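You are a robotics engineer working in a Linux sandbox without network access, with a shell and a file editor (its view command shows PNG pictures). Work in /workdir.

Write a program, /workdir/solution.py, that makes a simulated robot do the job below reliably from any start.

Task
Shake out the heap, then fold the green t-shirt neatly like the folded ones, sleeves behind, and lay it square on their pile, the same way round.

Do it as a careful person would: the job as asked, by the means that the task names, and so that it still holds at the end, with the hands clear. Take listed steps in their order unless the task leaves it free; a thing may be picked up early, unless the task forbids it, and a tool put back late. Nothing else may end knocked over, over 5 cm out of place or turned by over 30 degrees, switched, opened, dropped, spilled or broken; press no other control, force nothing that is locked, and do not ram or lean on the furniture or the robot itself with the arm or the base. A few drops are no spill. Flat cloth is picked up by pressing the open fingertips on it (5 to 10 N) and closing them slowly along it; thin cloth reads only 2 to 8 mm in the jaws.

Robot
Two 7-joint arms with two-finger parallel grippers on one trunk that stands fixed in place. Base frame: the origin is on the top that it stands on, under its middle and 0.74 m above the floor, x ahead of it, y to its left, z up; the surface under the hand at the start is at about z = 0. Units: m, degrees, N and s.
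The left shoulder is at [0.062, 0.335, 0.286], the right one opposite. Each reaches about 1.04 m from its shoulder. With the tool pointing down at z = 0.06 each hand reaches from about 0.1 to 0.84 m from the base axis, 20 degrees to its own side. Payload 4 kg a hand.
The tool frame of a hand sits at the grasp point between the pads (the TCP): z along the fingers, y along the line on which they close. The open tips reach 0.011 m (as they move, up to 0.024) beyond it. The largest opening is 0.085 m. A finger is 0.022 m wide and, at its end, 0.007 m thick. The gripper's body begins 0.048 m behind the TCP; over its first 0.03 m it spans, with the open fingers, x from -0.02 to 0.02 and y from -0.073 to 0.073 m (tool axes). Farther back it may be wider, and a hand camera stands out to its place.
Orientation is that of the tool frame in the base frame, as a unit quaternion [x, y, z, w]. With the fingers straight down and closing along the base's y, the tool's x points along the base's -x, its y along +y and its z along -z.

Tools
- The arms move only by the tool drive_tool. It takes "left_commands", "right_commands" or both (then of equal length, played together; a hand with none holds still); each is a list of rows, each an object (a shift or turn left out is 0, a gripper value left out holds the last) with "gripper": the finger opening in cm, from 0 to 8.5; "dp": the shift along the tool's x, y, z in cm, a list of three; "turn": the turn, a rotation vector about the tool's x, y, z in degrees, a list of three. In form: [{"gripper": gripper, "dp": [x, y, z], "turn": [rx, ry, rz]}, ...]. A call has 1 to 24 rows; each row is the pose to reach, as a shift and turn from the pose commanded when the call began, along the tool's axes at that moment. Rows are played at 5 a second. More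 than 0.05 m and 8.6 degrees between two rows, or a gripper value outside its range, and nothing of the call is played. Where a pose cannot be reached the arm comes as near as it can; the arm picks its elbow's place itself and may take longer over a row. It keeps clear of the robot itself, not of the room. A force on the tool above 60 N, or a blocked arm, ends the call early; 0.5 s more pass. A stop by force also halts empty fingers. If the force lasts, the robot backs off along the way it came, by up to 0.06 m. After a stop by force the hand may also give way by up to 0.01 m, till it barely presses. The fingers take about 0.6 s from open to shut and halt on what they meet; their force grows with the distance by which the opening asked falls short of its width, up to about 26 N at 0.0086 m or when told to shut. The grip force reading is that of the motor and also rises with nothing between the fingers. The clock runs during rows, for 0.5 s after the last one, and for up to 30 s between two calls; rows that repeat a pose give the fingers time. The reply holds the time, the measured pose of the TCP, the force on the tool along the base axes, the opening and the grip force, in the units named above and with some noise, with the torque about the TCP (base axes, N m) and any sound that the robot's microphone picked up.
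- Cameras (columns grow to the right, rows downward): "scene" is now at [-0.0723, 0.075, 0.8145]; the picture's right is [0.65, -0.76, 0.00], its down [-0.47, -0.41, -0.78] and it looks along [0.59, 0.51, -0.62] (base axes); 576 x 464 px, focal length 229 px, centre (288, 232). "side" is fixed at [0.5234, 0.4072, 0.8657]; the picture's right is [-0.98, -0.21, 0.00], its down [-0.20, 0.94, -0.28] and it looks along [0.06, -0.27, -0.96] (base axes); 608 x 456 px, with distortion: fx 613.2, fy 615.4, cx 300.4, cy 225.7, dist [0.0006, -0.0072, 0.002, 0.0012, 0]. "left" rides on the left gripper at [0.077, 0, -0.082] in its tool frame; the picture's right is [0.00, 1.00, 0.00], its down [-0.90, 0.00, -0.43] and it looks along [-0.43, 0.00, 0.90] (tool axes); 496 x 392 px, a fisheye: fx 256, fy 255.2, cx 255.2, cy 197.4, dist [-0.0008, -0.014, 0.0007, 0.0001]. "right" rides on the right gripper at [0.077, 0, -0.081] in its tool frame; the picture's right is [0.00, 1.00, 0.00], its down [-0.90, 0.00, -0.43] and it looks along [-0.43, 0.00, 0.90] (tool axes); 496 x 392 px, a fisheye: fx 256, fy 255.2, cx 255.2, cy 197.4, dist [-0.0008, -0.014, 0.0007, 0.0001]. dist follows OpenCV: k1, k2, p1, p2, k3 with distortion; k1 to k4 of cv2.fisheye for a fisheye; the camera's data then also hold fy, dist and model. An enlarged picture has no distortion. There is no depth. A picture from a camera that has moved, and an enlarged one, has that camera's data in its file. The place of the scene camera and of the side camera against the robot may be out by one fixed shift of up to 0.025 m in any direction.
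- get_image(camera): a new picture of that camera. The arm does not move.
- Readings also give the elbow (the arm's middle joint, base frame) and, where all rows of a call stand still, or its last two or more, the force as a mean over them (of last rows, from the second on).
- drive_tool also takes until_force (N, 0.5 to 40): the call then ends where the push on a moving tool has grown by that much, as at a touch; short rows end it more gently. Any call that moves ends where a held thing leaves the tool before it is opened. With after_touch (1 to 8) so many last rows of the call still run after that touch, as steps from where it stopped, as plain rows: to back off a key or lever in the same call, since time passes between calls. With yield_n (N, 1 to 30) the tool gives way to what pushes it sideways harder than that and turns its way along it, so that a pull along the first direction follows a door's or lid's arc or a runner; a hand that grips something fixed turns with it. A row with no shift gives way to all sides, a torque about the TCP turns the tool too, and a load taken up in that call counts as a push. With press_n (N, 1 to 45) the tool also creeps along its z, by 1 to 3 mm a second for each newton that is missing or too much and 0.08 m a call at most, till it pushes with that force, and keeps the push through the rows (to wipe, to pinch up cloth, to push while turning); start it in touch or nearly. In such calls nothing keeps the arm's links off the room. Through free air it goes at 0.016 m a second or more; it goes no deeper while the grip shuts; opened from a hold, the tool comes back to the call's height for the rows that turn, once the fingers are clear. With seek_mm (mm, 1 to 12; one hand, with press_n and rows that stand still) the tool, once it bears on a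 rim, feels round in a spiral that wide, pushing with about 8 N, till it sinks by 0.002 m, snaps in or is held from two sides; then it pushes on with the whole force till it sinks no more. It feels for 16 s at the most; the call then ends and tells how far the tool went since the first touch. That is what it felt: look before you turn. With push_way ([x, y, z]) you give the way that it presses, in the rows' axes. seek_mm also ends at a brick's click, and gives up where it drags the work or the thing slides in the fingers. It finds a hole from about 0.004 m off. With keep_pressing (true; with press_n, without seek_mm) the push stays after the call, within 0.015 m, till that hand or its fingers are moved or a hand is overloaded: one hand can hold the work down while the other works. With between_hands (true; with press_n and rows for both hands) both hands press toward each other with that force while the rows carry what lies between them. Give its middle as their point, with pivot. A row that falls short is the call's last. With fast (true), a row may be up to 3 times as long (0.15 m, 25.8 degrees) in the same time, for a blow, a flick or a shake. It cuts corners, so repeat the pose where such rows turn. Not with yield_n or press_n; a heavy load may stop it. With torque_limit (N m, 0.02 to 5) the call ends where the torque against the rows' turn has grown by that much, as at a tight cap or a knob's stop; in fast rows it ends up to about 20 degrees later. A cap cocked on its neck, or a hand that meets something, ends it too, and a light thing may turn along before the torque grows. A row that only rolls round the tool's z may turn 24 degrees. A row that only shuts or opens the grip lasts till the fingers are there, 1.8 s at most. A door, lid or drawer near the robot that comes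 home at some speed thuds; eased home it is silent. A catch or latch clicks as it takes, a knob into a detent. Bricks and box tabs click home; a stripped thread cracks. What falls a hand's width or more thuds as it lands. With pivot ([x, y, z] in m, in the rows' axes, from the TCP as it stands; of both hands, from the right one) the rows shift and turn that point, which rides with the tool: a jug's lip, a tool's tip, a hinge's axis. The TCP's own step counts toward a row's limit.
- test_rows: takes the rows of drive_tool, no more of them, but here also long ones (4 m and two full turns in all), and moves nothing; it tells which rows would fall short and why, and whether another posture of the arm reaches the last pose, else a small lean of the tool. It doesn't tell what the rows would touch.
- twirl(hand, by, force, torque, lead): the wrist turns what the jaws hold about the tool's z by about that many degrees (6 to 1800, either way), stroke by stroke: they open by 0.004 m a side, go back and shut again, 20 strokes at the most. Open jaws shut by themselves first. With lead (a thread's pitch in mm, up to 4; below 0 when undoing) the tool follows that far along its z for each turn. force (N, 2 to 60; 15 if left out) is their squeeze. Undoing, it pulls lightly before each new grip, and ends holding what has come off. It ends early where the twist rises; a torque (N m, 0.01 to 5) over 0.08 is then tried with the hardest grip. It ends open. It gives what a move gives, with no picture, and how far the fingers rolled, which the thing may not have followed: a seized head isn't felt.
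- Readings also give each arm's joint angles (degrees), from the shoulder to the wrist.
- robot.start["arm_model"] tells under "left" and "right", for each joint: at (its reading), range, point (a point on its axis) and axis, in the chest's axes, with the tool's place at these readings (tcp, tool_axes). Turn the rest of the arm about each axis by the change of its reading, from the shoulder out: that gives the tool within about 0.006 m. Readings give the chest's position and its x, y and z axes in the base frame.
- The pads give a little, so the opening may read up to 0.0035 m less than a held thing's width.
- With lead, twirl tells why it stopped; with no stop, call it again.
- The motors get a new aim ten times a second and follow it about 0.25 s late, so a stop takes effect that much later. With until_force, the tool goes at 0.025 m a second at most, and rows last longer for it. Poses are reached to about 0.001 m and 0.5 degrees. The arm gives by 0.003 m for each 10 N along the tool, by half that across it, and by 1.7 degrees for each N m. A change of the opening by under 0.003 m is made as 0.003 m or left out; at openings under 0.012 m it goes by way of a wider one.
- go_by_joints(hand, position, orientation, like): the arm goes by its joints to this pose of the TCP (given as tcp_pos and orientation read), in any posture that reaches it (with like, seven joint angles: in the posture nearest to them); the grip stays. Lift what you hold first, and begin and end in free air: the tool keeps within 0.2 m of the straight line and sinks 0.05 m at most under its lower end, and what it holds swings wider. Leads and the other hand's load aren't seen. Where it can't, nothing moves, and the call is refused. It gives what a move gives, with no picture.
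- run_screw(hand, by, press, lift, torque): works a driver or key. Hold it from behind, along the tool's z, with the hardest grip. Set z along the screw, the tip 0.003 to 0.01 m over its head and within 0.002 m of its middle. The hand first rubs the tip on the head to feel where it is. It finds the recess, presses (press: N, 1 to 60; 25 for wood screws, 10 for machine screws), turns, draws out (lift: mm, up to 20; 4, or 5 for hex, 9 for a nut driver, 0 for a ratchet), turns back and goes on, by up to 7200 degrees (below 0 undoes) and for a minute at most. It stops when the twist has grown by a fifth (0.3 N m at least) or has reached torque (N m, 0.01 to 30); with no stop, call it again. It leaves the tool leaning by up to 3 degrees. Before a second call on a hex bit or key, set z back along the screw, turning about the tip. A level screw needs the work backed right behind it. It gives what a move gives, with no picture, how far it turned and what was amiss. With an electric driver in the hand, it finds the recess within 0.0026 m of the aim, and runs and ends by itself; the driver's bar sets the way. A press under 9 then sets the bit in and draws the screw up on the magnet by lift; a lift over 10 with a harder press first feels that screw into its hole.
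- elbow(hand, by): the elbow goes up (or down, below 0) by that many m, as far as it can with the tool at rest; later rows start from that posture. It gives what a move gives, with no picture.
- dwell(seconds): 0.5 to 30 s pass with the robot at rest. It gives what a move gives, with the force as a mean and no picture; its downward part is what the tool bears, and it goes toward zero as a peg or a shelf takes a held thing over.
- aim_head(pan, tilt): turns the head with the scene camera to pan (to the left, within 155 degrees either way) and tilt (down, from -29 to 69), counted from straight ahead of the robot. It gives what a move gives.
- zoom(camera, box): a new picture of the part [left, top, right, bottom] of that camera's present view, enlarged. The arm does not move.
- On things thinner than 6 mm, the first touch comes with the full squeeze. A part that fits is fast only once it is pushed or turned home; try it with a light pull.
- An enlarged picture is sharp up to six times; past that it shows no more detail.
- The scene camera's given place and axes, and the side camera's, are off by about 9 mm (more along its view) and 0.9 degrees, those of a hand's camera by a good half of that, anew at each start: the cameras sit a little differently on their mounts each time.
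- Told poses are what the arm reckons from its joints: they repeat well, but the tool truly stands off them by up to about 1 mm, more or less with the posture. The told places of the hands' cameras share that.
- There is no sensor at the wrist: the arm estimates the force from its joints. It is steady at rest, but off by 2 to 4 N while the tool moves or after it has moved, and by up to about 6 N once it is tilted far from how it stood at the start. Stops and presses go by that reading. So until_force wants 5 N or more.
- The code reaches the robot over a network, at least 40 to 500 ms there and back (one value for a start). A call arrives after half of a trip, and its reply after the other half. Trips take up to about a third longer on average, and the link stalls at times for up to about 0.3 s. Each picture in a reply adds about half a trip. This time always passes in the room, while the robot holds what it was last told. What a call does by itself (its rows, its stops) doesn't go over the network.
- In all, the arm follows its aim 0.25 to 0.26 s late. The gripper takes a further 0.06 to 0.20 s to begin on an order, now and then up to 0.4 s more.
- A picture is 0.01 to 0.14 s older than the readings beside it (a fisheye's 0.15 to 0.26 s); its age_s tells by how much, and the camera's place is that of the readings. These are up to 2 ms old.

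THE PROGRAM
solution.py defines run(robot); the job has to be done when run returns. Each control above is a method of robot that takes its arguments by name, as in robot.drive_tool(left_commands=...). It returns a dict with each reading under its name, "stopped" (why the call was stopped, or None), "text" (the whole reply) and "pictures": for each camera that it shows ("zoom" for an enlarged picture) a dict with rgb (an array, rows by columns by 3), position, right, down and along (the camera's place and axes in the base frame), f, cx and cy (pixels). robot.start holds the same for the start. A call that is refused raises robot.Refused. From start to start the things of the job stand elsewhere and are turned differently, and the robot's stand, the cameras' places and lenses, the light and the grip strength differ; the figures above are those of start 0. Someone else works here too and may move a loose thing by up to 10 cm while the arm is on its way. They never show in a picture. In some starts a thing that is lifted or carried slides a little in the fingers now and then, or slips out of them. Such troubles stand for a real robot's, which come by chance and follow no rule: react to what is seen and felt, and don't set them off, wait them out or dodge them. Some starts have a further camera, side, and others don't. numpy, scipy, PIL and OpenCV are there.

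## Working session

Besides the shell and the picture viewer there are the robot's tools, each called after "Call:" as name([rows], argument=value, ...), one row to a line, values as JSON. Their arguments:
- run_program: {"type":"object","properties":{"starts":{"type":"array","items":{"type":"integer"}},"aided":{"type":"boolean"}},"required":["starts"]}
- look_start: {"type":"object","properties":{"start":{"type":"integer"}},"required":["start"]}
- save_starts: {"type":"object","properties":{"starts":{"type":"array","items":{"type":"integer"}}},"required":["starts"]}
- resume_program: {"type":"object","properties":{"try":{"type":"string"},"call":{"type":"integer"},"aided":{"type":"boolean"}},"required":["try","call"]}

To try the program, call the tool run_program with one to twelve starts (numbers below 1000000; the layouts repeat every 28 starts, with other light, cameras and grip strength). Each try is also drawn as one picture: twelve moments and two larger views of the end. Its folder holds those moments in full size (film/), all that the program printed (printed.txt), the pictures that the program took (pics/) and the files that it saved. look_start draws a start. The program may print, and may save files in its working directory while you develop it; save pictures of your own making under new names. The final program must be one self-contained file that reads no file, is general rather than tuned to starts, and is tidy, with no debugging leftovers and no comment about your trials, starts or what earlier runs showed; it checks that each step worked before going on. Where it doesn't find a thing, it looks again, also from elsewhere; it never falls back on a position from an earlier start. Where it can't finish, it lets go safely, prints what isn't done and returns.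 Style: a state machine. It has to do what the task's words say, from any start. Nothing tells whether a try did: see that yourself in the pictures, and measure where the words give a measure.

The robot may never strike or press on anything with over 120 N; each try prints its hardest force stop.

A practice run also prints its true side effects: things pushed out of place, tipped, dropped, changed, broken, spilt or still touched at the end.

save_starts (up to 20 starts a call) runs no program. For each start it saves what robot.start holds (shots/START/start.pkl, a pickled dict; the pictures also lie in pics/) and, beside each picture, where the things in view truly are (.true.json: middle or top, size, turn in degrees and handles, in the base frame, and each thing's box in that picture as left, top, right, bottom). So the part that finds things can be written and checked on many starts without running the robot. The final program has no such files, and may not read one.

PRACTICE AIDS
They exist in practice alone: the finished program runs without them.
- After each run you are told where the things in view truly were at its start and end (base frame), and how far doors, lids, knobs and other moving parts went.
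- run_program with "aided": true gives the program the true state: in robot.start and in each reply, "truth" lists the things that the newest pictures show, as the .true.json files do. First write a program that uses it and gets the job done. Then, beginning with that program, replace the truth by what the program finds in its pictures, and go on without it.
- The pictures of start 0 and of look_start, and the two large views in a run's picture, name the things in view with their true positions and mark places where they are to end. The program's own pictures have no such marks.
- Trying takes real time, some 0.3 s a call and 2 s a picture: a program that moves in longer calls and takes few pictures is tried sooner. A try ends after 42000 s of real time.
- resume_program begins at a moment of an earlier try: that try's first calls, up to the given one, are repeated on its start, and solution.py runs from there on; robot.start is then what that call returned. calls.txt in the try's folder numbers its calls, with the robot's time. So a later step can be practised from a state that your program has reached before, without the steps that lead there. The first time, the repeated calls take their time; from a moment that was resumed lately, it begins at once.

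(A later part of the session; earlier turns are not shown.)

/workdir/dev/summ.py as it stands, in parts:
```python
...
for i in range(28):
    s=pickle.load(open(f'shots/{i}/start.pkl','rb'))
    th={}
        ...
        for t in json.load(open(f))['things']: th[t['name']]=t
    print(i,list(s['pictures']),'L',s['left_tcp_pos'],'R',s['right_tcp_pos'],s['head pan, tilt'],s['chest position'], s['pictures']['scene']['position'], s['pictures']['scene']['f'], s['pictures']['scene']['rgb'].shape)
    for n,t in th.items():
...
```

View /workdir/view/m_scene0.jpg

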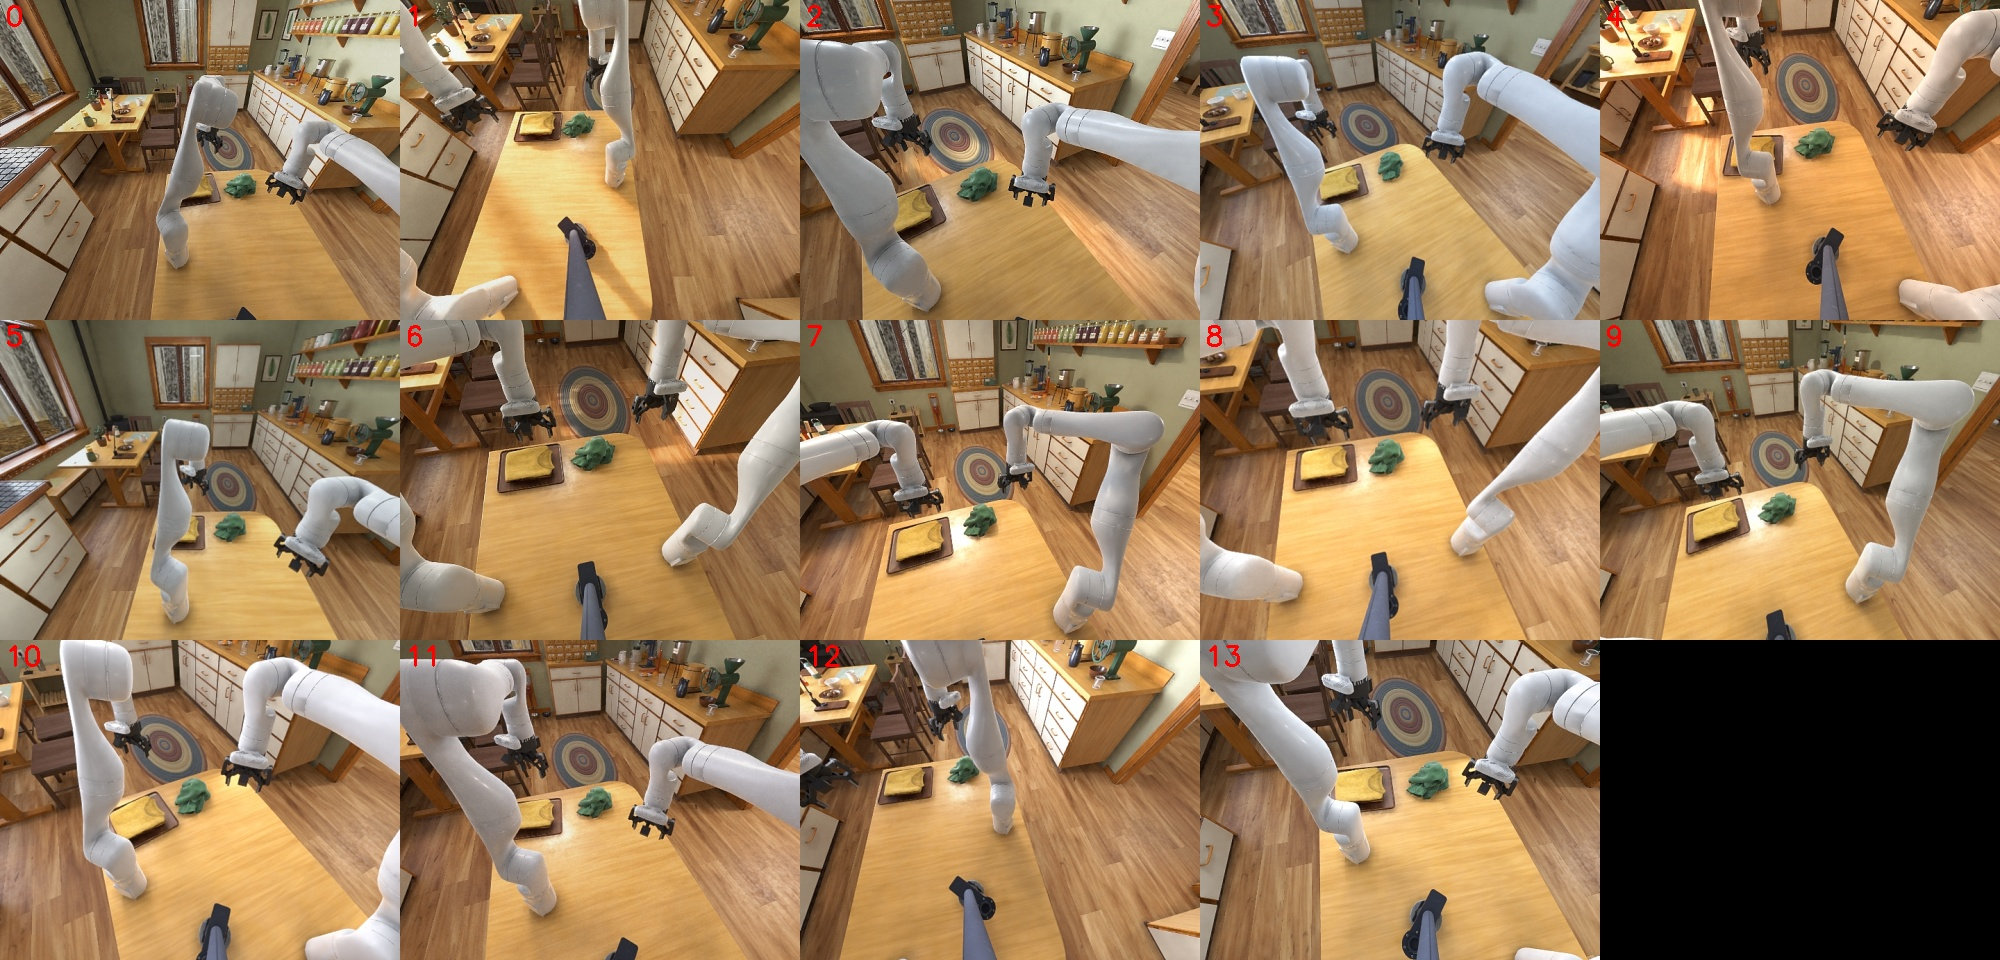

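View /workdir/view/m_left0.jpg

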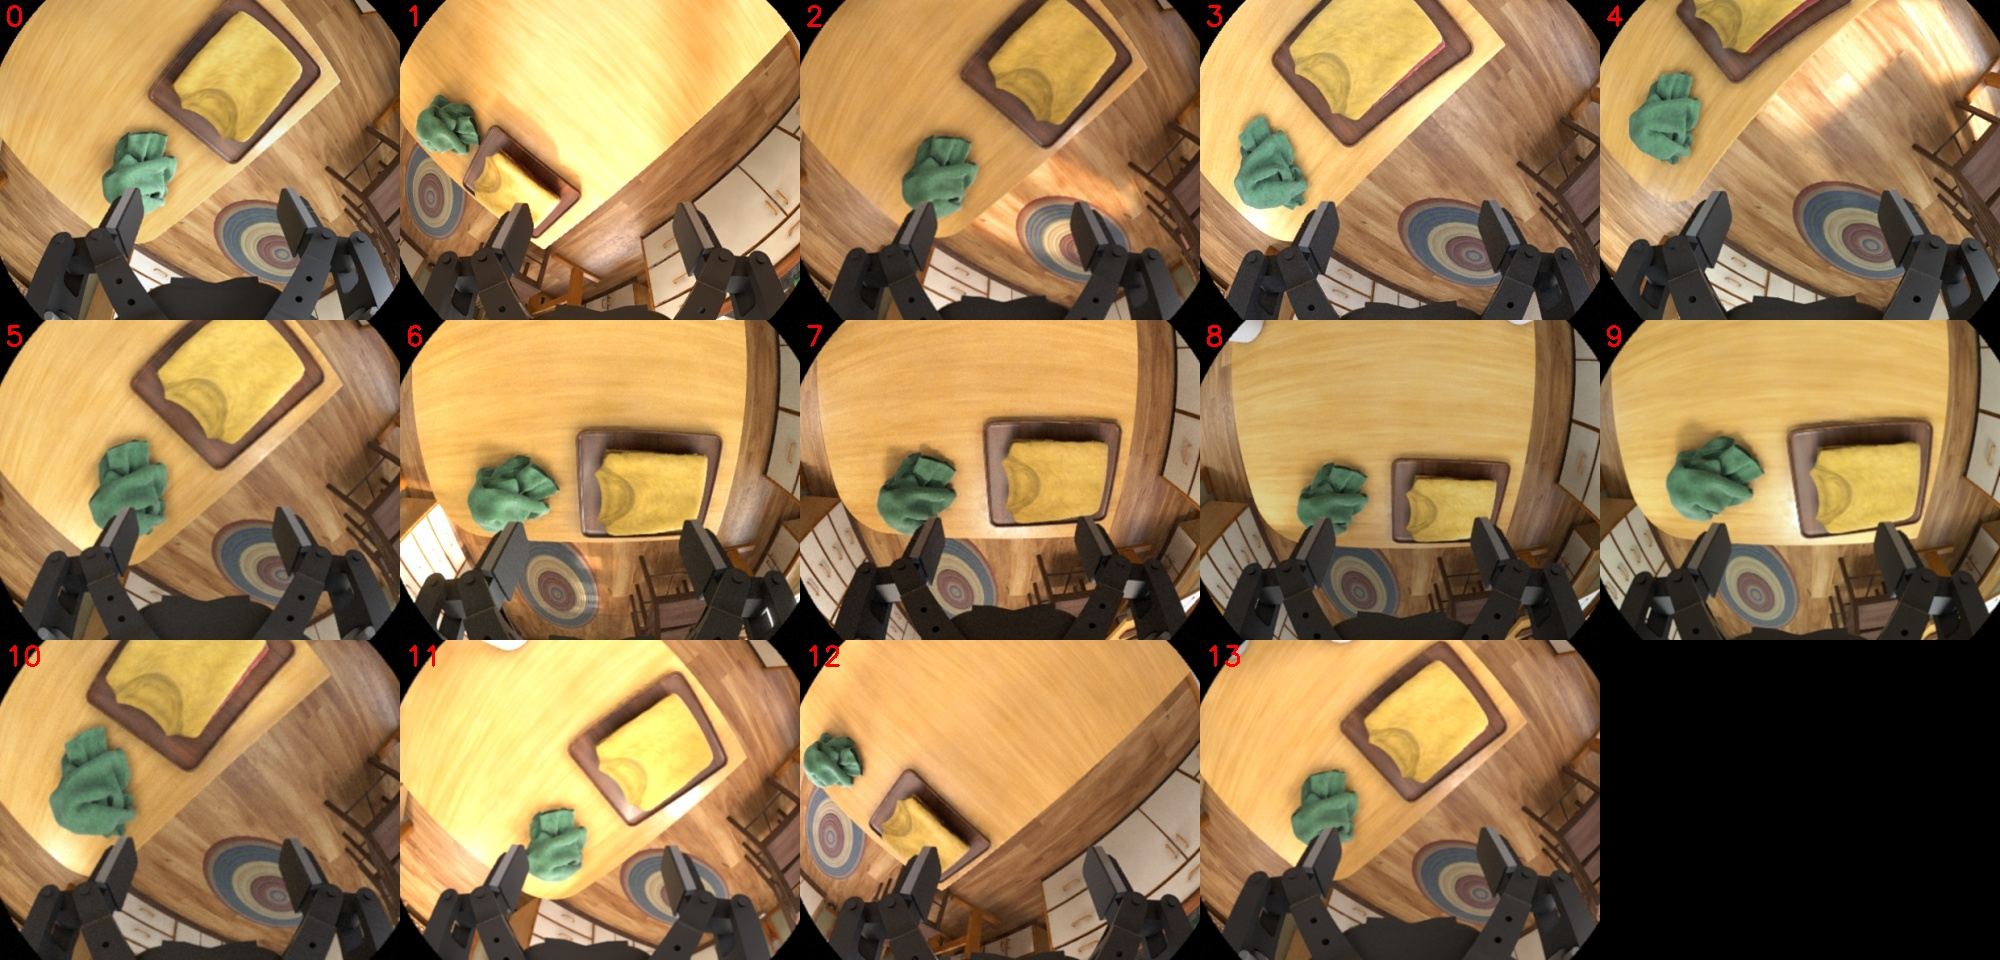

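View /workdir/view/m_scene1.jpg

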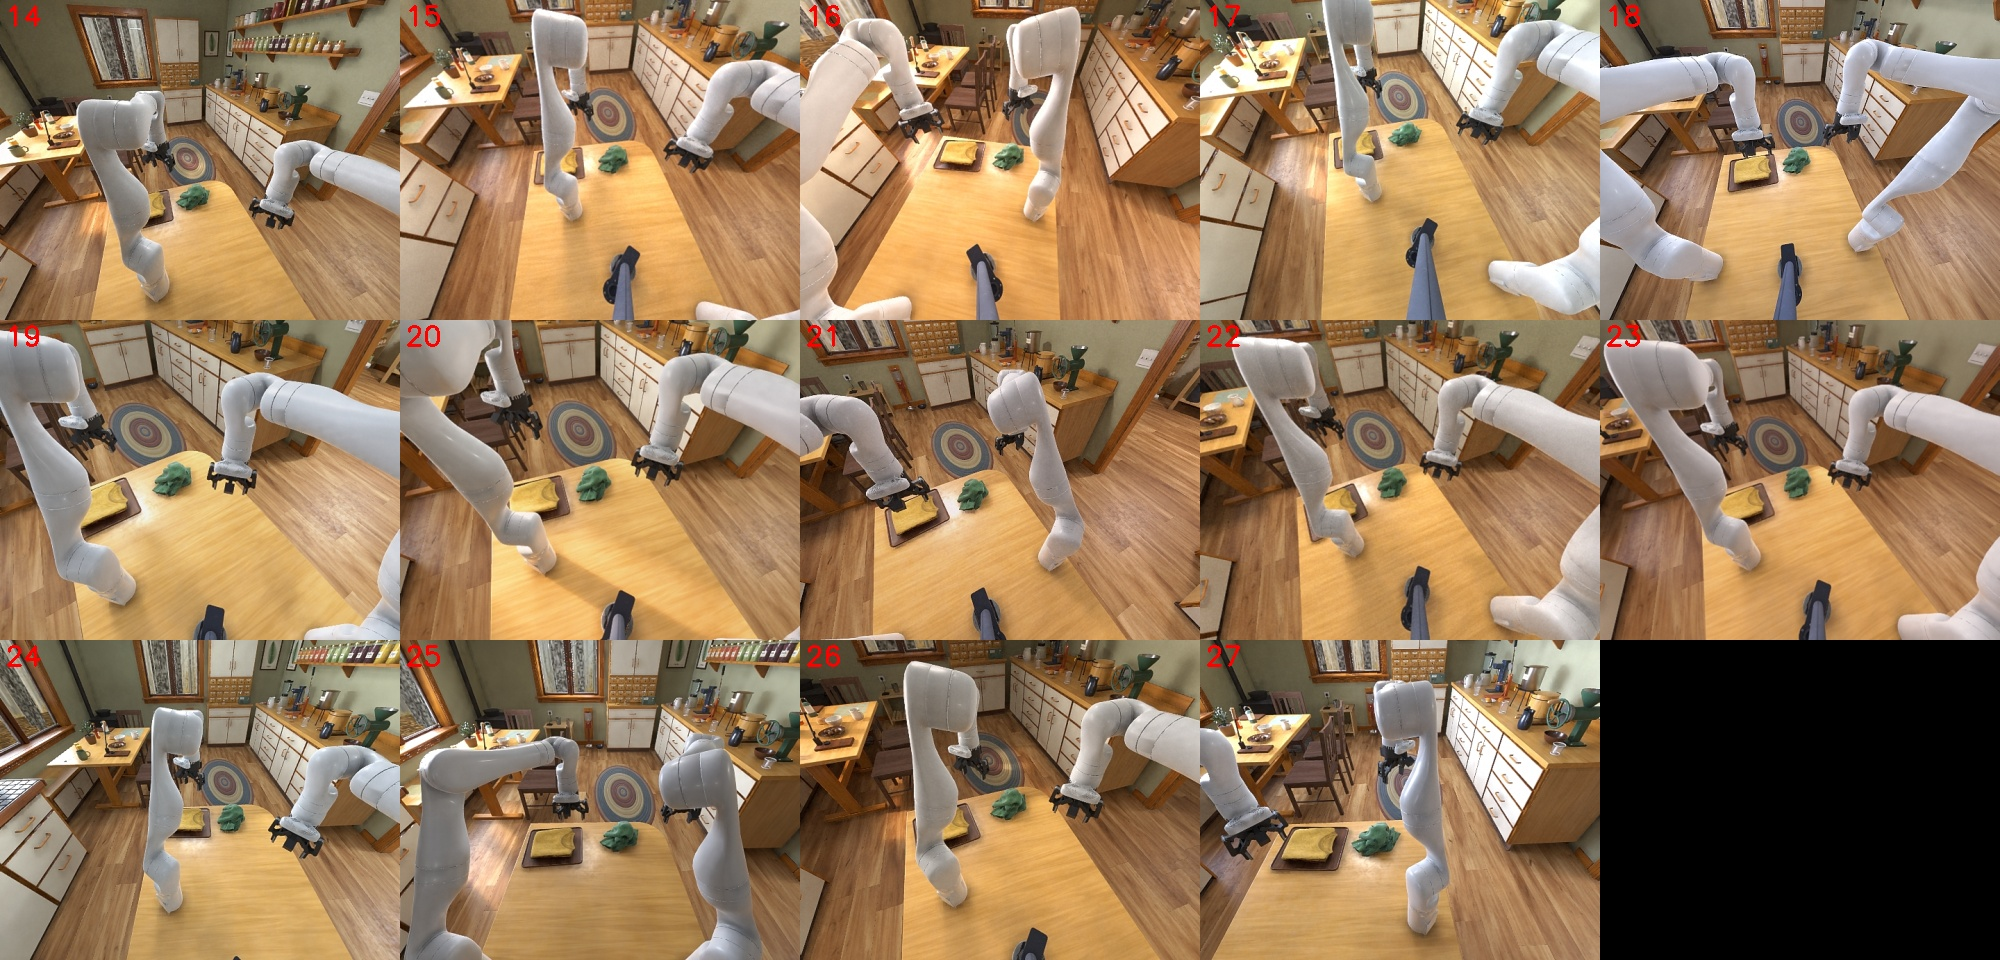

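```bash
cd /workdir; cat > dev/geo.py <<'E'
import numpy as np, cv2, json
def project(p, P):
    P=np.asarray(P,float); d=P-np.asarray(p['position'])
    x=d@np.asarray(p['right']); y=d@np.asarray(p['down']); z=d@np.asarray(p['along'])
    fy=p.get('fy',p['f'])
    if p.get('model')=='fisheye':
        r=np.hypot(x,y); th=np.arctan2(r,z); k=p['dist']; t2=th*th
        s=th*(1+t2*(k[0]+t2*(k[1]+t2*(k[2]+t2*k[3]))))/np.maximum(r,1e-9)
        u,v=x*s,y*s; ok=th<1.25
    else:
        ok=z>0.02; z=np.maximum(z,0.02); u,v=x/z,y/z
        if p.get('model')=='radial':
            k1,k2,p1,p2,k3=p['dist']; r2=np.minimum(u*u+v*v,2); g=1+r2*(k1+r2*(k2+r2*k3))
            u,v=u*g+2*p1*u*v+p2*(r2+2*u*u), v*g+p1*(r2+2*v*v)+2*p2*u*v
    U=p['cx']+p['f']*u; V=p['cy']+fy*v
    return np.stack([np.where(ok,U,-1e4),np.where(ok,V,-1e4)],-1)
def ortho(p,x0,x1,y0,y1,res=0.002,z=0.0):
    xs=np.arange(x1,x0,-res); ys=np.arange(y1,y0,-res)
    X,Y=np.meshgrid(xs,ys,indexing='ij')
    uv=project(p,np.stack([X,Y,np.full_like(X,z)],-1)).astype(np.float32)
    return cv2.remap(p['rgb'],uv[...,0],uv[...,1],cv2.INTER_LINEAR)
def grid(im,x0,x1,y0,y1,res,step=0.1):
    im=im.copy()
    for x in np.arange(np.ceil(x0/step)*step,x1,step):
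        r=int((x1-x)/res); cv2.line(im,(0,r),(im.shape[1],r),(0,0,255),1) ; cv2.putText(im,'%.1f'%x,(0,r-2),0,0.4,(255,255,255),1)
    for y in np.arange(np.ceil(y0/step)*step,y1,step):
        c=int((y1-y)/res); cv2.line(im,(c,0),(c,im.shape[0]),(0,0,255),1); cv2.putText(im,'%.1f'%y,(c,12),0,0.4,(255,255,255),1)
    return im
def loadpic(path):
    p=json.load(open(path[:-4]+'.json')); p['rgb']=cv2.imread(path)[:,:,::-1].copy(); return p
E
cat > dev/o1.py <<'E'
import sys; sys.path.insert(0,'dev')
from geo import *
import pickle
ims=[]
for i in [0,4,6,1,16,25]:
    s=pickle.load(open(f'shots/{i}/start.pkl','rb'))
    im=ortho(s['pictures']['scene'],-0.2,1.0,-0.9,0.9,0.003)
    im=grid(im,-0.2,1.0,-0.9,0.9,0.003,0.2)
    cv2.putText(im,str(i),(30,45),0,0.9,(255,0,0),2)
    ims.append(im)
cv2.imwrite('view/o.jpg',np.vstack([np.hstack(ims[:3]),np.hstack(ims[3:])])[:,:,::-1])
E
python3 dev/o1.py
```

```text
(no output)
```

View /workdir/view/o.jpg

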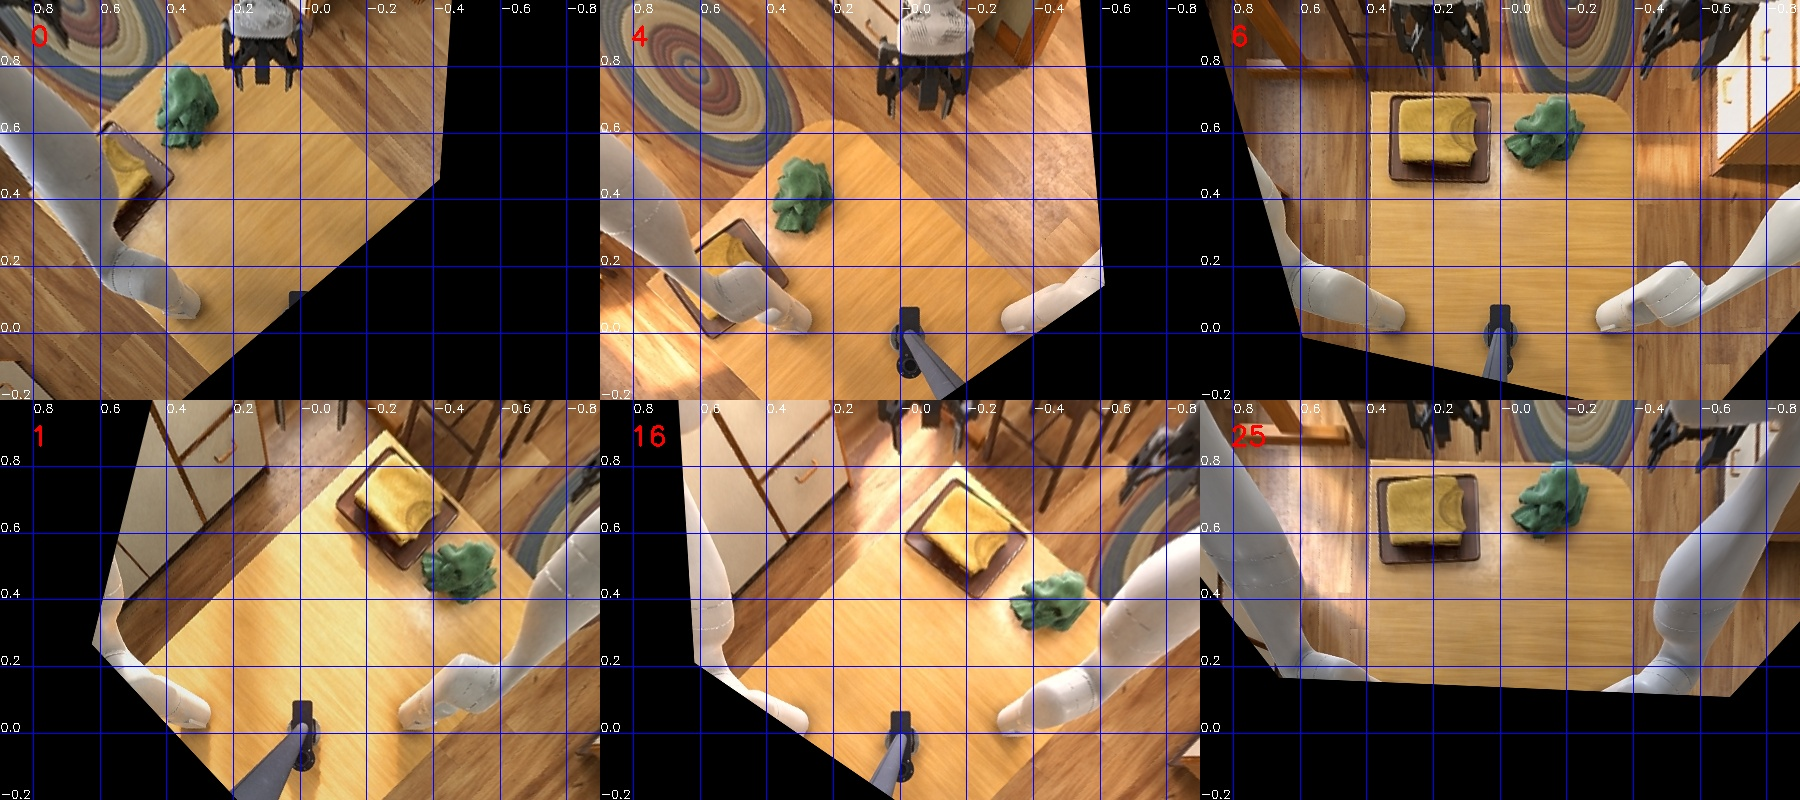

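Call:
look_start(start=6)

```text
clock: 0.0
left_tcp_pos: [0.4515, 0.0871, 0.3121]
left_orientation: [0.0, 1.0, 0.0, 0.0]
left_force: [0.0, 0.0, 0.0]
left_moment: [0.0, 0.0, 0.0]
left_grip_width: 0.0851
left_finger_force: 0.0
left_joint angles: [18.1, 22.6, -20.7, 78.7, 7.9, 80.0, 141.3]
left_elbow: [0.214, 0.2861, 0.6752]
right_tcp_pos: [0.4478, -0.308, 0.3193]
right_orientation: [-0.001, 1.0, -0.001, 0.0]
right_force: [0.0, 0.0, 0.0]
right_moment: [0.0, 0.0, 0.0]
right_grip_width: 0.0851
right_finger_force: 0.0
right_joint angles: [-48.0, 35.7, -88.2, 90.0, 35.8, 89.0, 139.5]
right_elbow: [0.2131, -0.5162, 0.631]
chest position: [-0.0, -0.0002, 0.2858]
chest axes: [[1.0, 0.0004, 0.0], [-0.0004, 1.0, 0.0], [0.0, 0.0, 1.0]]
head pan, tilt: [-12.5, 56.7]
pictures: runs/003_start6/pics/000_scene.png, runs/003_start6/pics/000_right.png, runs/003_start6/pics/000_left.png, runs/003_start6/pics/000_side.png
```

```bash
cd /workdir; cat > dev/lib0.py <<'E'
import time, json, math
import numpy as np, cv2
from scipy.spatial.transform import Rotation as Rot

def down(yaw=0.0, lean=0.0, lean_dir=0.0):
    R = Rot.from_euler('z', yaw, degrees=True) * Rot.from_quat([0, 1, 0, 0])
    if lean:
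        a = math.radians(lean_dir)
        R = Rot.from_rotvec(np.array([math.sin(a), -math.cos(a), 0]) * math.radians(lean)) * R
    return R

class Bot:
    def __init__(s, robot):
        s.r = robot; s.last = robot.start; s.n = 0; s.t0 = time.time()
    def pos(s, h): return np.array(s.last[h + '_tcp_pos'], float)
    def rot(s, h): return Rot.from_quat(s.last[h + '_orientation'])
    def call(s, name, **kw):
        t = time.time()
        rep = getattr(s.r, name)(**kw); s.n += 1
        if 'left_tcp_pos' in rep: s.last = rep
        print('#%d %s real %.1f clock %s stopped=%s pics=%s' % (s.n, name, time.time() - t, rep.get('clock'), rep.get('stopped'), list(rep.get('pictures', {}))), flush=True)
        if name == 'drive_tool':
            for h in ('left', 'right'):
                if h + '_commands' in kw:
                    print('     ', h, rep[h + '_tcp_pos'], 'F', rep[h + '_force'], 'w', rep[h + '_grip_width'], rep[h + '_finger_force'])
        return rep
    def play(s, paths, **kw):
        n = max(len(p) for p in paths.values())
        rep = None
        for i in range(0, n, 24):
            cmd = {}
            for h, p in paths.items():
                p = list(p) + [p[-1]] * (n - len(p))
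                P, R = s.pos(h), s.rot(h); rows = []
                for q, Q, g in p[i:i + 24]:
                    row = {'dp': [float(v) for v in R.inv().apply(q - P) * 100], 'turn': [float(v) for v in (R.inv() * Q).as_rotvec(degrees=True)]}
                    if g is not None: row['gripper'] = float(g * 100)
                    rows.append(row)
                cmd[h + '_commands'] = rows
            rep = s.call('drive_tool', **cmd, **kw)
            if rep['stopped']: break
        return rep
    def move(s, step=0.04, turn=7.5, hold=0, **goals):
        opts = {k: goals.pop(k) for k in list(goals) if k not in ('left', 'right')}
        cur = {h: (s.pos(h), s.rot(h)) for h in goals}
        goals = {h: (g if isinstance(g, list) else [g]) for h, g in goals.items()}
        paths = {h: [] for h in goals}
        for k in range(max(len(g) for g in goals.values())):
            seg = {}; n = 1
            for h, g in goals.items():
                q, Q, w = g[min(k, len(g) - 1)]
                P, R = cur[h]; q = P if q is None else np.array(q, float); Q = R if Q is None else Q
                rv = (R.inv() * Q).as_rotvec()
                n = max(n, math.ceil(np.linalg.norm(q - P) / step), math.ceil(math.degrees(np.linalg.norm(rv)) / turn))
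                seg[h] = (P, R, q, rv, w); cur[h] = (q, Q)
            for h, (P, R, q, rv, w) in seg.items():
                paths[h] += [(P + (q - P) * j / n, R * Rot.from_rotvec(rv * j / n), w) for j in range(1, n + 1)]
        for h in paths: paths[h] += [paths[h][-1]] * hold
        return s.play(paths, **opts)
    def truth(s, rep=None):
        rep = rep or s.last
        t = rep.get('truth')
        if isinstance(t, dict): t = t.get('things')
        for x in t or []:
            if 'green' in x['name']:
                print('   TRUTH', {k: v for k, v in x.items() if k not in ('name', 'box')}); return x
E
cat dev/lib0.py > solution.py; cat >> solution.py <<'E'

def run(robot):
    b = Bot(robot)
    import os, sys
    print(os.getcwd(), sys.version)
    g = b.truth()
    c = np.array(g['centre'])
    r = b.move(right=([c[0]-0.05, c[1], 0.25], down(0), 0.06), left=([0.35, 0.35, 0.35], down(0), 0.085))
    print(r['text']); print(r.keys())
    b.truth()
    r = b.call('zoom', camera='right', box=[124, 50, 372, 246]); print(r['text'], {k:(v if k!='rgb' else v.shape) for k,v in r['pictures']['zoom'].items()})
    r = b.call('zoom', camera='scene', box=[200, 130, 344, 246]); print(r['text'], {k:(v if k!='rgb' else v.shape) for k,v in r['pictures']['zoom'].items()})
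    b.move(right=[([c[0], c[1], 0.15], None, 0.06), ([c[0], c[1], 0.08], None, 0.06)])
    b.move(right=(None, None, 0.0), hold=4)
    b.move(right=[([c[0], c[1], 0.4], None, None), ([0.42, -0.1, 0.6], None, None)])
    r = b.call('get_image', camera='scene'); b.truth(r)
    r = b.call('get_image', camera='side'); b.truth(r)
E
```

```text
(no output)
```

Call:
run_program(starts=[6], aided=true)

```text
start 6: the program ran to its end; ended at 14 s after 8 calls; force stops 0; side effects: child tee is still touched; picture: runs/004_start6/film.png
truly, at the start (base frame, m): green t-shirt middle [0.59, -0.135, 0.032], its own corners (two of the hem, then the upper outer ends) [[0.667, -0.153, 0.001], [0.595, -0.14, 0.001], [0.57, -0.026, 0.001], [0.62, -0.224, 0.001]], the middle of its top edge [0.516, -0.089, 0.005], 21% lying open; folded yellow t-shirt middle [0.578, 0.179, 0.037], turned -180.0 degrees; folded red t-shirt middle [0.581, 0.18, 0.016], turned 178.0 degrees; laundry tray middle [0.581, 0.182, 0.007], turned 179.0 degrees
truly, at the end (base frame, m): green t-shirt middle [0.533, -0.132, 0.343], its own corners (two of the hem, then the upper outer ends) [[0.605, -0.105, 0.315], [0.555, -0.114, 0.355], [0.483, -0.082, 0.212], [0.606, -0.142, 0.214]], the middle of its top edge [0.517, -0.119, 0.211], 13% lying open; folded yellow t-shirt middle [0.578, 0.179, 0.037], turned -180.0 degrees; folded red t-shirt middle [0.581, 0.18, 0.016], turned 178.0 degrees; laundry tray middle [0.581, 0.182, 0.007], turned 179.0 degrees
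ientation', 'right_force', 'right_moment', 'right_grip_width', 'right_finger_force', 'right_joint angles', 'right_elbow', "left joints allow a turn about the tool's z of", "right joints allow a turn about the tool's z of", 'chest position', 'chest axes', 'head pan, tilt', 'truth', 'pictures'])
   TRUTH {'centre': [0.59, -0.135, 0.032], 'corners': [[0.507, -0.064, 0.002], [0.629, -0.25, 0.004], [0.672, -0.212, 0.004], [0.577, -0.008, 0.008]], 'top_z': 0.111, 'own_corners': [[0.667, -0.153, 0.001], [0.595, -0.14, 0.001], [0.57, -0.026, 0.001], [0.62, -0.224, 0.001]], 'lies_open': 0.21, 'neck': [0.516, -0.089, 0.005]}
#2 zoom real 1.7 clock None stopped=None pics=['zoom']
1.59 times; it has an f, cx and cy of its own {'position': array([ 0.4631, -0.1347,  0.3314]), 'right': array([-0.0012,  1.    , -0.0035]), 'down': array([0.9028, 0.0026, 0.4302]), 'along': array([ 0.4302, -0.0026, -0.9028]), 'f': 407.4, 'cx': 265.4, 'cy': 354.2, 'age_s': 0.183, 'rgb': (496, 496, 3)}
#3 zoom real 0.9 clock None stopped=None pics=['zoom']
4.00 times; it has an f, cx and cy of its own {'position': array([-0.0711, -0.0197,  0.7817]), 'right': array([-0.2166, -0.9763,  0.    ]), 'down': array([-0.8161,  0.1811, -0.5489]), 'along': array([ 0.5359, -0.1189, -0.8359]), 'f': 1157.6, 'cx': 352.0, 'cy': 408.0, 'age_s': 0.047, 'rgb': (464, 576, 3)}
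#4 drive_tool real 13.5 clock 5.9 stopped=None pics=[]
      right [0.5901, -0.1348, 0.0801] F [1.7, 2.4, 0.9] w 0.0605 0.1
#5 drive_tool real 73.0 clock 9.5 stopped=None pics=[]
      right [0.59, -0.1345, 0.0803] F [1.7, 2.7, 1.3] w 0.0064 20.3
#6 drive_tool real 107.7 clock 14.0 stopped=None pics=[]
      right [0.5265, -0.1226, 0.4742] F [0.4, 1.1, -1.5] w 0.0064 20.5
#7 get_image real 2.8 clock None stopped=None pics=['scene']
   TRUTH {'centre': [0.533, -0.131, 0.343], 'corners': [[0.452, -0.132, 0.219], [0.551, -0.208, 0.234], [0.633, -0.119, 0.305], [0.484, -0.067, 0.229]], 'top_z': 0.491, 'own_corners': [[0.605, -0.104, 0.316], [0.556, -0.114, 0.355], [0.483, -0.081, 0.213], [0.609, -0.141, 0.215]], 'lies_open': 0.13, 'neck': [0.516, -0.117, 0.211]}
#8 get_image real 3.1 clock None stopped=None pics=['side']
   TRUTH {'centre': [0.533, -0.132, 0.343], 'corners': [[0.452, -0.132, 0.219], [0.55, -0.21, 0.234], [0.631, -0.119, 0.304], [0.483, -0.068, 0.228]], 'top_z': 0.49, 'own_corners': [[0.605, -0.104, 0.315], [0.556, -0.114, 0.355], [0.483, -0.082, 0.212], [0.607, -0.142, 0.214]], 'lies_open': 0.13, 'neck': [0.517, -0.118, 0.211]}
```

```bash
cd /workdir; ls -R runs/004_start6 | head -60; cat runs/004_start6/calls.txt | cut -c1-200; head -c 3000 runs/004_start6/printed.txt
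```

```text
runs/004_start6:
calls.txt
film
film.png
pics
printed.txt
solution.py

runs/004_start6/film:
00_0s.png
01_0s.png
02_6s.png
03_6s.png
04_6s.png
05_14s.png
06_14s.png
07_14s.png
08_14s.png
09_14s.png
10_14s.png
11_14s.png

runs/004_start6/pics:
000_left.json
000_left.png
000_right.json
000_right.png
000_scene.json
000_scene.png
000_side.json
000_side.png
002_zoom.json
002_zoom.png
003_zoom.json
003_zoom.png
009_scene.json
009_scene.png
010_side.json
010_side.png
1 4.1 s drive_tool
2 4.1 s zoom
3 4.2 s zoom
4 5.9 s drive_tool
5 9.5 s drive_tool
6 14.0 s drive_tool
7 14.0 s get_image
8 14.1 s get_image
/workdir/runs/004_start6 3.13.15 (main, Aug  5 2026, 12:25:43) [GCC 15.3.0]
   TRUTH {'centre': [0.59, -0.135, 0.032], 'corners': [[0.507, -0.064, 0.002], [0.629, -0.25, 0.004], [0.672, -0.212, 0.004], [0.577, -0.008, 0.008]], 'top_z': 0.111, 'own_corners': [[0.667, -0.153, 0.001], [0.595, -0.14, 0.001], [0.57, -0.026, 0.001], [0.62, -0.224, 0.001]], 'lies_open': 0.21, 'neck': [0.516, -0.089, 0.005]}
#1 drive_tool real 10.6 clock 4.1 stopped=None pics=[]
      left [0.3492, 0.3502, 0.35] F [-1.1, 0.2, -0.9] w 0.0851 0.1
      right [0.5398, -0.1351, 0.2494] F [1.8, 1.1, 0.7] w 0.06 0.1
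clock: 4.1
left_tcp_pos: [0.3492, 0.3502, 0.35]
left_orientation: [0.0, 1.0, -0.002, 0.002]
left_force: [-1.1, 0.2, -0.9]
left_moment: [-0.06, -0.26, 0.02]
left_grip_width: 0.0851
left_finger_force: 0.1
left_joint angles: [-75.2, 32.6, -110.8, 100.1, 30.2, 92.0, 142.3]
left_elbow: [0.103, 0.548, 0.6428]
right_tcp_pos: [0.5398, -0.1351, 0.2494]
right_orientation: [-0.001, 1.0, -0.003, -0.001]
right_force: [1.8, 1.1, 0.7]
right_moment: [-0.08, 0.19, 0.01]
right_grip_width: 0.06
right_finger_force: 0.1
right_joint angles: [-9.8, 47.7, -69.3, 73.6, 44.0, 86.8, 125.8]
right_elbow: [0.3608, -0.3909, 0.5742]
left joints allow a turn about the tool's z of: [60.0, -360.0]
right joints allow a turn about the tool's z of: [340.0, -60.0]
chest position: [-0.0, -0.0002, 0.2858]
chest axes: [[1.0, 0.0001, 0.0], [-0.0001, 1.0, 0.0], [0.0, 0.0, 1.0]]
head pan, tilt: [-12.5, 56.7]
dict_keys(['stopped', 'text', 'clock', 'left_tcp_pos', 'left_orientation', 'left_force', 'left_moment', 'left_grip_width', 'left_finger_force', 'left_joint angles', 'left_elbow', 'right_tcp_pos', 'right_orientation', 'right_force', 'right_moment', 'right_grip_width', 'right_finger_force', 'right_joint angles', 'right_elbow', "left joints allow a turn about the tool's z of", "right joints allow a turn about the tool's z of", 'chest position', 'chest axes', 'head pan, tilt', 'truth', 'pictures'])
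   TRUTH {'centre': [0.59, -0.135, 0.032], 'corners': [[0.507, -0.064, 0.002], [0.629, -0.25, 0.004], [0.672, -0.212, 0.004], [0.577, -0.008, 0.008]], 'top_z': 0.111, 'own_corners': [[0.667, -0.153, 0.001], [0.595, -0.14, 0.001], [0.57, -0.026, 0.001], [0.62, -0.224, 0.001]], 'lies_open': 0.21, 'neck': [0.516, -0.089, 0.005]}
#2 zoom real 1.7 clock None stopped=None pics=['zoom']
1.59 times; it has an f, cx and cy of its own {'position': array([ 0.4631, -0.1347,  0.3314]), 'right': array([-0.0012,  1.    , -0.0035]), 'down': array([0.9028, 0.0026, 0.4302]), 'along': array([ 0.4302, -0.0026, -0.9028]), 'f': 407.4, 'cx': 265.4, 'cy': 354.2, 'age_s': 0.183, 'rgb': (496, 496, 3)}
#3 zoom real 0.9 clock None stopped=None pics=['zoom']
4.00 times; it has an f, cx and cy of its own {'position': array([-0.0711, -0.0197,  0.7817]), 'right': array([-0.2166, -0.9763,  0.    ]), 'down': array([-0.8161,  0.1811, -0.5489]), 'along': array([ 0.5359, -0.1189, -0.8359]), 'f': 1157.6, 'cx': 352.0, 'cy': 408.0, 'age_s': 0.047, 'rgb':
```

View /workdir/runs/004_start6/film.png

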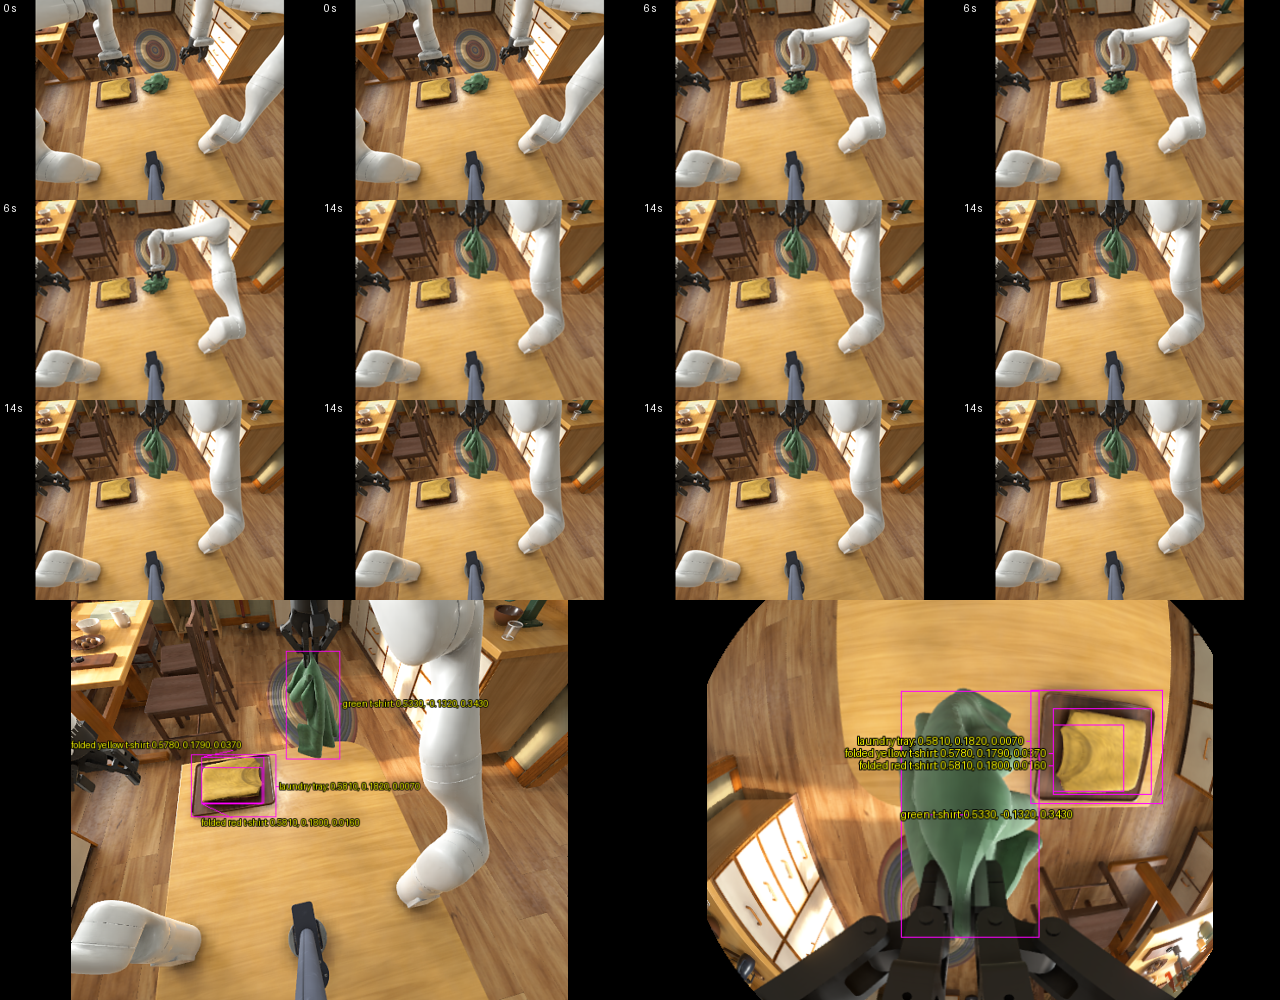

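View /workdir/runs/004_start6/pics/002_zoom.png

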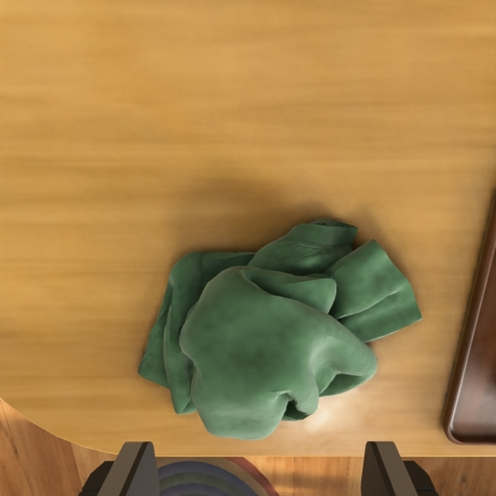

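View /workdir/runs/004_start6/pics/003_zoom.png

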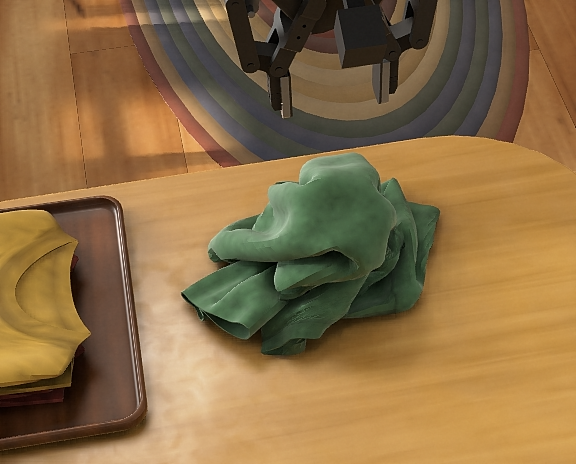

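```bash
cd /workdir; python3 - <<'E'
import pickle,numpy as np, json, glob
# heap in own frame across the starts
for i in range(28):
    s=pickle.load(open(f'shots/{i}/start.pkl','rb'))
    for f in glob.glob(f'shots/{i}/pics/*.true.json'):
        th={t['name']:t for t in json.load(open(f))['things']}
        if 'green t-shirt' in th: g=th['green t-shirt']
    c=np.array(g['centre'])[:2]; n=np.array(g['neck'])[:2]-c; a=np.arctan2(n[1],n[0])
    R=np.array([[np.cos(a),np.sin(a)],[-np.sin(a),np.cos(a)]])
    print(i,round(np.degrees(a)),[(R@(np.array(p)[:2]-c)).round(3).tolist() for p in g['own_corners']], s['pictures']['side']['position'], s['pictures']['side']['f'], s['pictures']['left']['f'])
E
```

```text
0 -165 [[-0.076, -0.025], [-0.007, 0.002], [0.074, -0.082], [-0.073, 0.06]] [0.5234 0.4072 0.8657] 613.2 256.0
1 112 [[-0.075, -0.026], [-0.007, 0.002], [0.074, -0.082], [-0.073, 0.06]] [ 0.7387 -0.4061  1.2608] 613.2 256.0
2 -171 [[-0.075, -0.024], [-0.007, 0.002], [0.073, -0.083], [-0.073, 0.061]] [0.6063 0.3683 0.8325] 613.2 256.0
3 -132 [[-0.075, -0.024], [-0.007, 0.002], [0.072, -0.083], [-0.072, 0.061]] [0.6732 0.2683 0.9126] 531.4 256.0
4 -171 [[-0.075, -0.025], [-0.007, 0.001], [0.074, -0.082], [-0.073, 0.06]] [0.5828 0.2914 0.9362] 613.2 256.0
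5 -152 [[-0.075, -0.024], [-0.007, 0.002], [0.074, -0.082], [-0.073, 0.06]] [0.2256 0.1487 0.848 ] 613.2 256.0
6 148 [[-0.075, -0.025], [-0.007, 0.002], [0.075, -0.082], [-0.072, 0.06]] [ 0.7028 -0.1433  0.8129] 613.2 256.0
7 172 [[-0.075, -0.025], [-0.007, 0.002], [0.073, -0.083], [-0.073, 0.06]] [ 0.5399 -0.0012  0.8308] 613.2 256.0
8 175 [[-0.075, -0.025], [-0.007, 0.001], [0.074, -0.082], [-0.073, 0.059]] [ 0.6446 -0.0801  0.8673] 613.2 256.0
9 148 [[-0.075, -0.025], [-0.007, 0.002], [0.075, -0.082], [-0.072, 0.06]] [ 0.6487 -0.122   0.8239] 613.2 256.0
10 -143 [[-0.074, -0.025], [-0.007, 0.001], [0.074, -0.083], [-0.072, 0.06]] [0.672  0.1667 0.8318] 613.2 256.0
11 -156 [[-0.076, -0.025], [-0.008, 0.001], [0.073, -0.083], [-0.074, 0.06]] [0.6655 0.414  0.8613] 613.2 256.0
12 118 [[-0.076, -0.025], [-0.007, 0.002], [0.073, -0.082], [-0.073, 0.06]] [ 0.4941 -0.3343  0.9229] 560.9 256.0
13 -159 [[-0.075, -0.025], [-0.007, 0.002], [0.074, -0.082], [-0.072, 0.06]] [0.4242 0.2394 0.8724] 613.2 256.0
14 -171 [[-0.076, -0.025], [-0.008, 0.002], [0.073, -0.083], [-0.073, 0.061]] [0.4951 0.3173 0.9036] 468.3 256.0
15 -148 [[-0.075, -0.026], [-0.008, 0.001], [0.075, -0.083], [-0.074, 0.059]] [0.7069 0.264  1.2136] 613.2 256.0
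16 132 [[-0.074, -0.026], [-0.007, 0.001], [0.074, -0.082], [-0.073, 0.059]] [ 0.6117 -0.1831  0.8515] 613.2 256.0
17 -175 [[-0.076, -0.025], [-0.007, 0.002], [0.074, -0.082], [-0.073, 0.06]] [0.5332 0.4649 1.2691] 613.2 256.0
18 176 [[-0.075, -0.025], [-0.007, 0.002], [0.074, -0.083], [-0.073, 0.059]] [ 0.6259 -0.1003  0.8604] 613.2 256.0
19 -169 [[-0.075, -0.025], [-0.007, 0.001], [0.073, -0.082], [-0.073, 0.06]] [0.3785 0.2416 0.9011] 613.2 256.0
20 -138 [[-0.075, -0.025], [-0.007, 0.001], [0.073, -0.083], [-0.073, 0.059]] [0.564  0.1819 0.8581] 613.2 256.0
21 172 [[-0.075, -0.026], [-0.007, 0.001], [0.073, -0.083], [-0.074, 0.059]] [ 0.7651 -0.1564  0.856 ] 613.2 256.0
22 -139 [[-0.075, -0.025], [-0.007, 0.002], [0.073, -0.083], [-0.073, 0.061]] [0.3703 0.2633 0.9052] 613.2 256.0
23 -129 [[-0.075, -0.025], [-0.007, 0.002], [0.073, -0.082], [-0.072, 0.061]] [0.6127 0.1526 0.8402] 613.2 256.0
24 -128 [[-0.076, -0.025], [-0.008, 0.002], [0.074, -0.083], [-0.074, 0.059]] [0.189  0.2662 0.8825] 613.2 256.0
25 157 [[-0.075, -0.025], [-0.007, 0.001], [0.074, -0.083], [-0.073, 0.059]] [ 0.3585 -0.1018  0.8352] 613.2 256.0
26 -160 [[-0.075, -0.025], [-0.008, 0.002], [0.073, -0.082], [-0.073, 0.061]] [0.3876 0.1425 0.8641] 613.2 256.0
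27 103 [[-0.074, -0.025], [-0.007, 0.002], [0.074, -0.082], [-0.073, 0.059]] [ 0.395  -0.415   0.8938] 547.0 256.0
```

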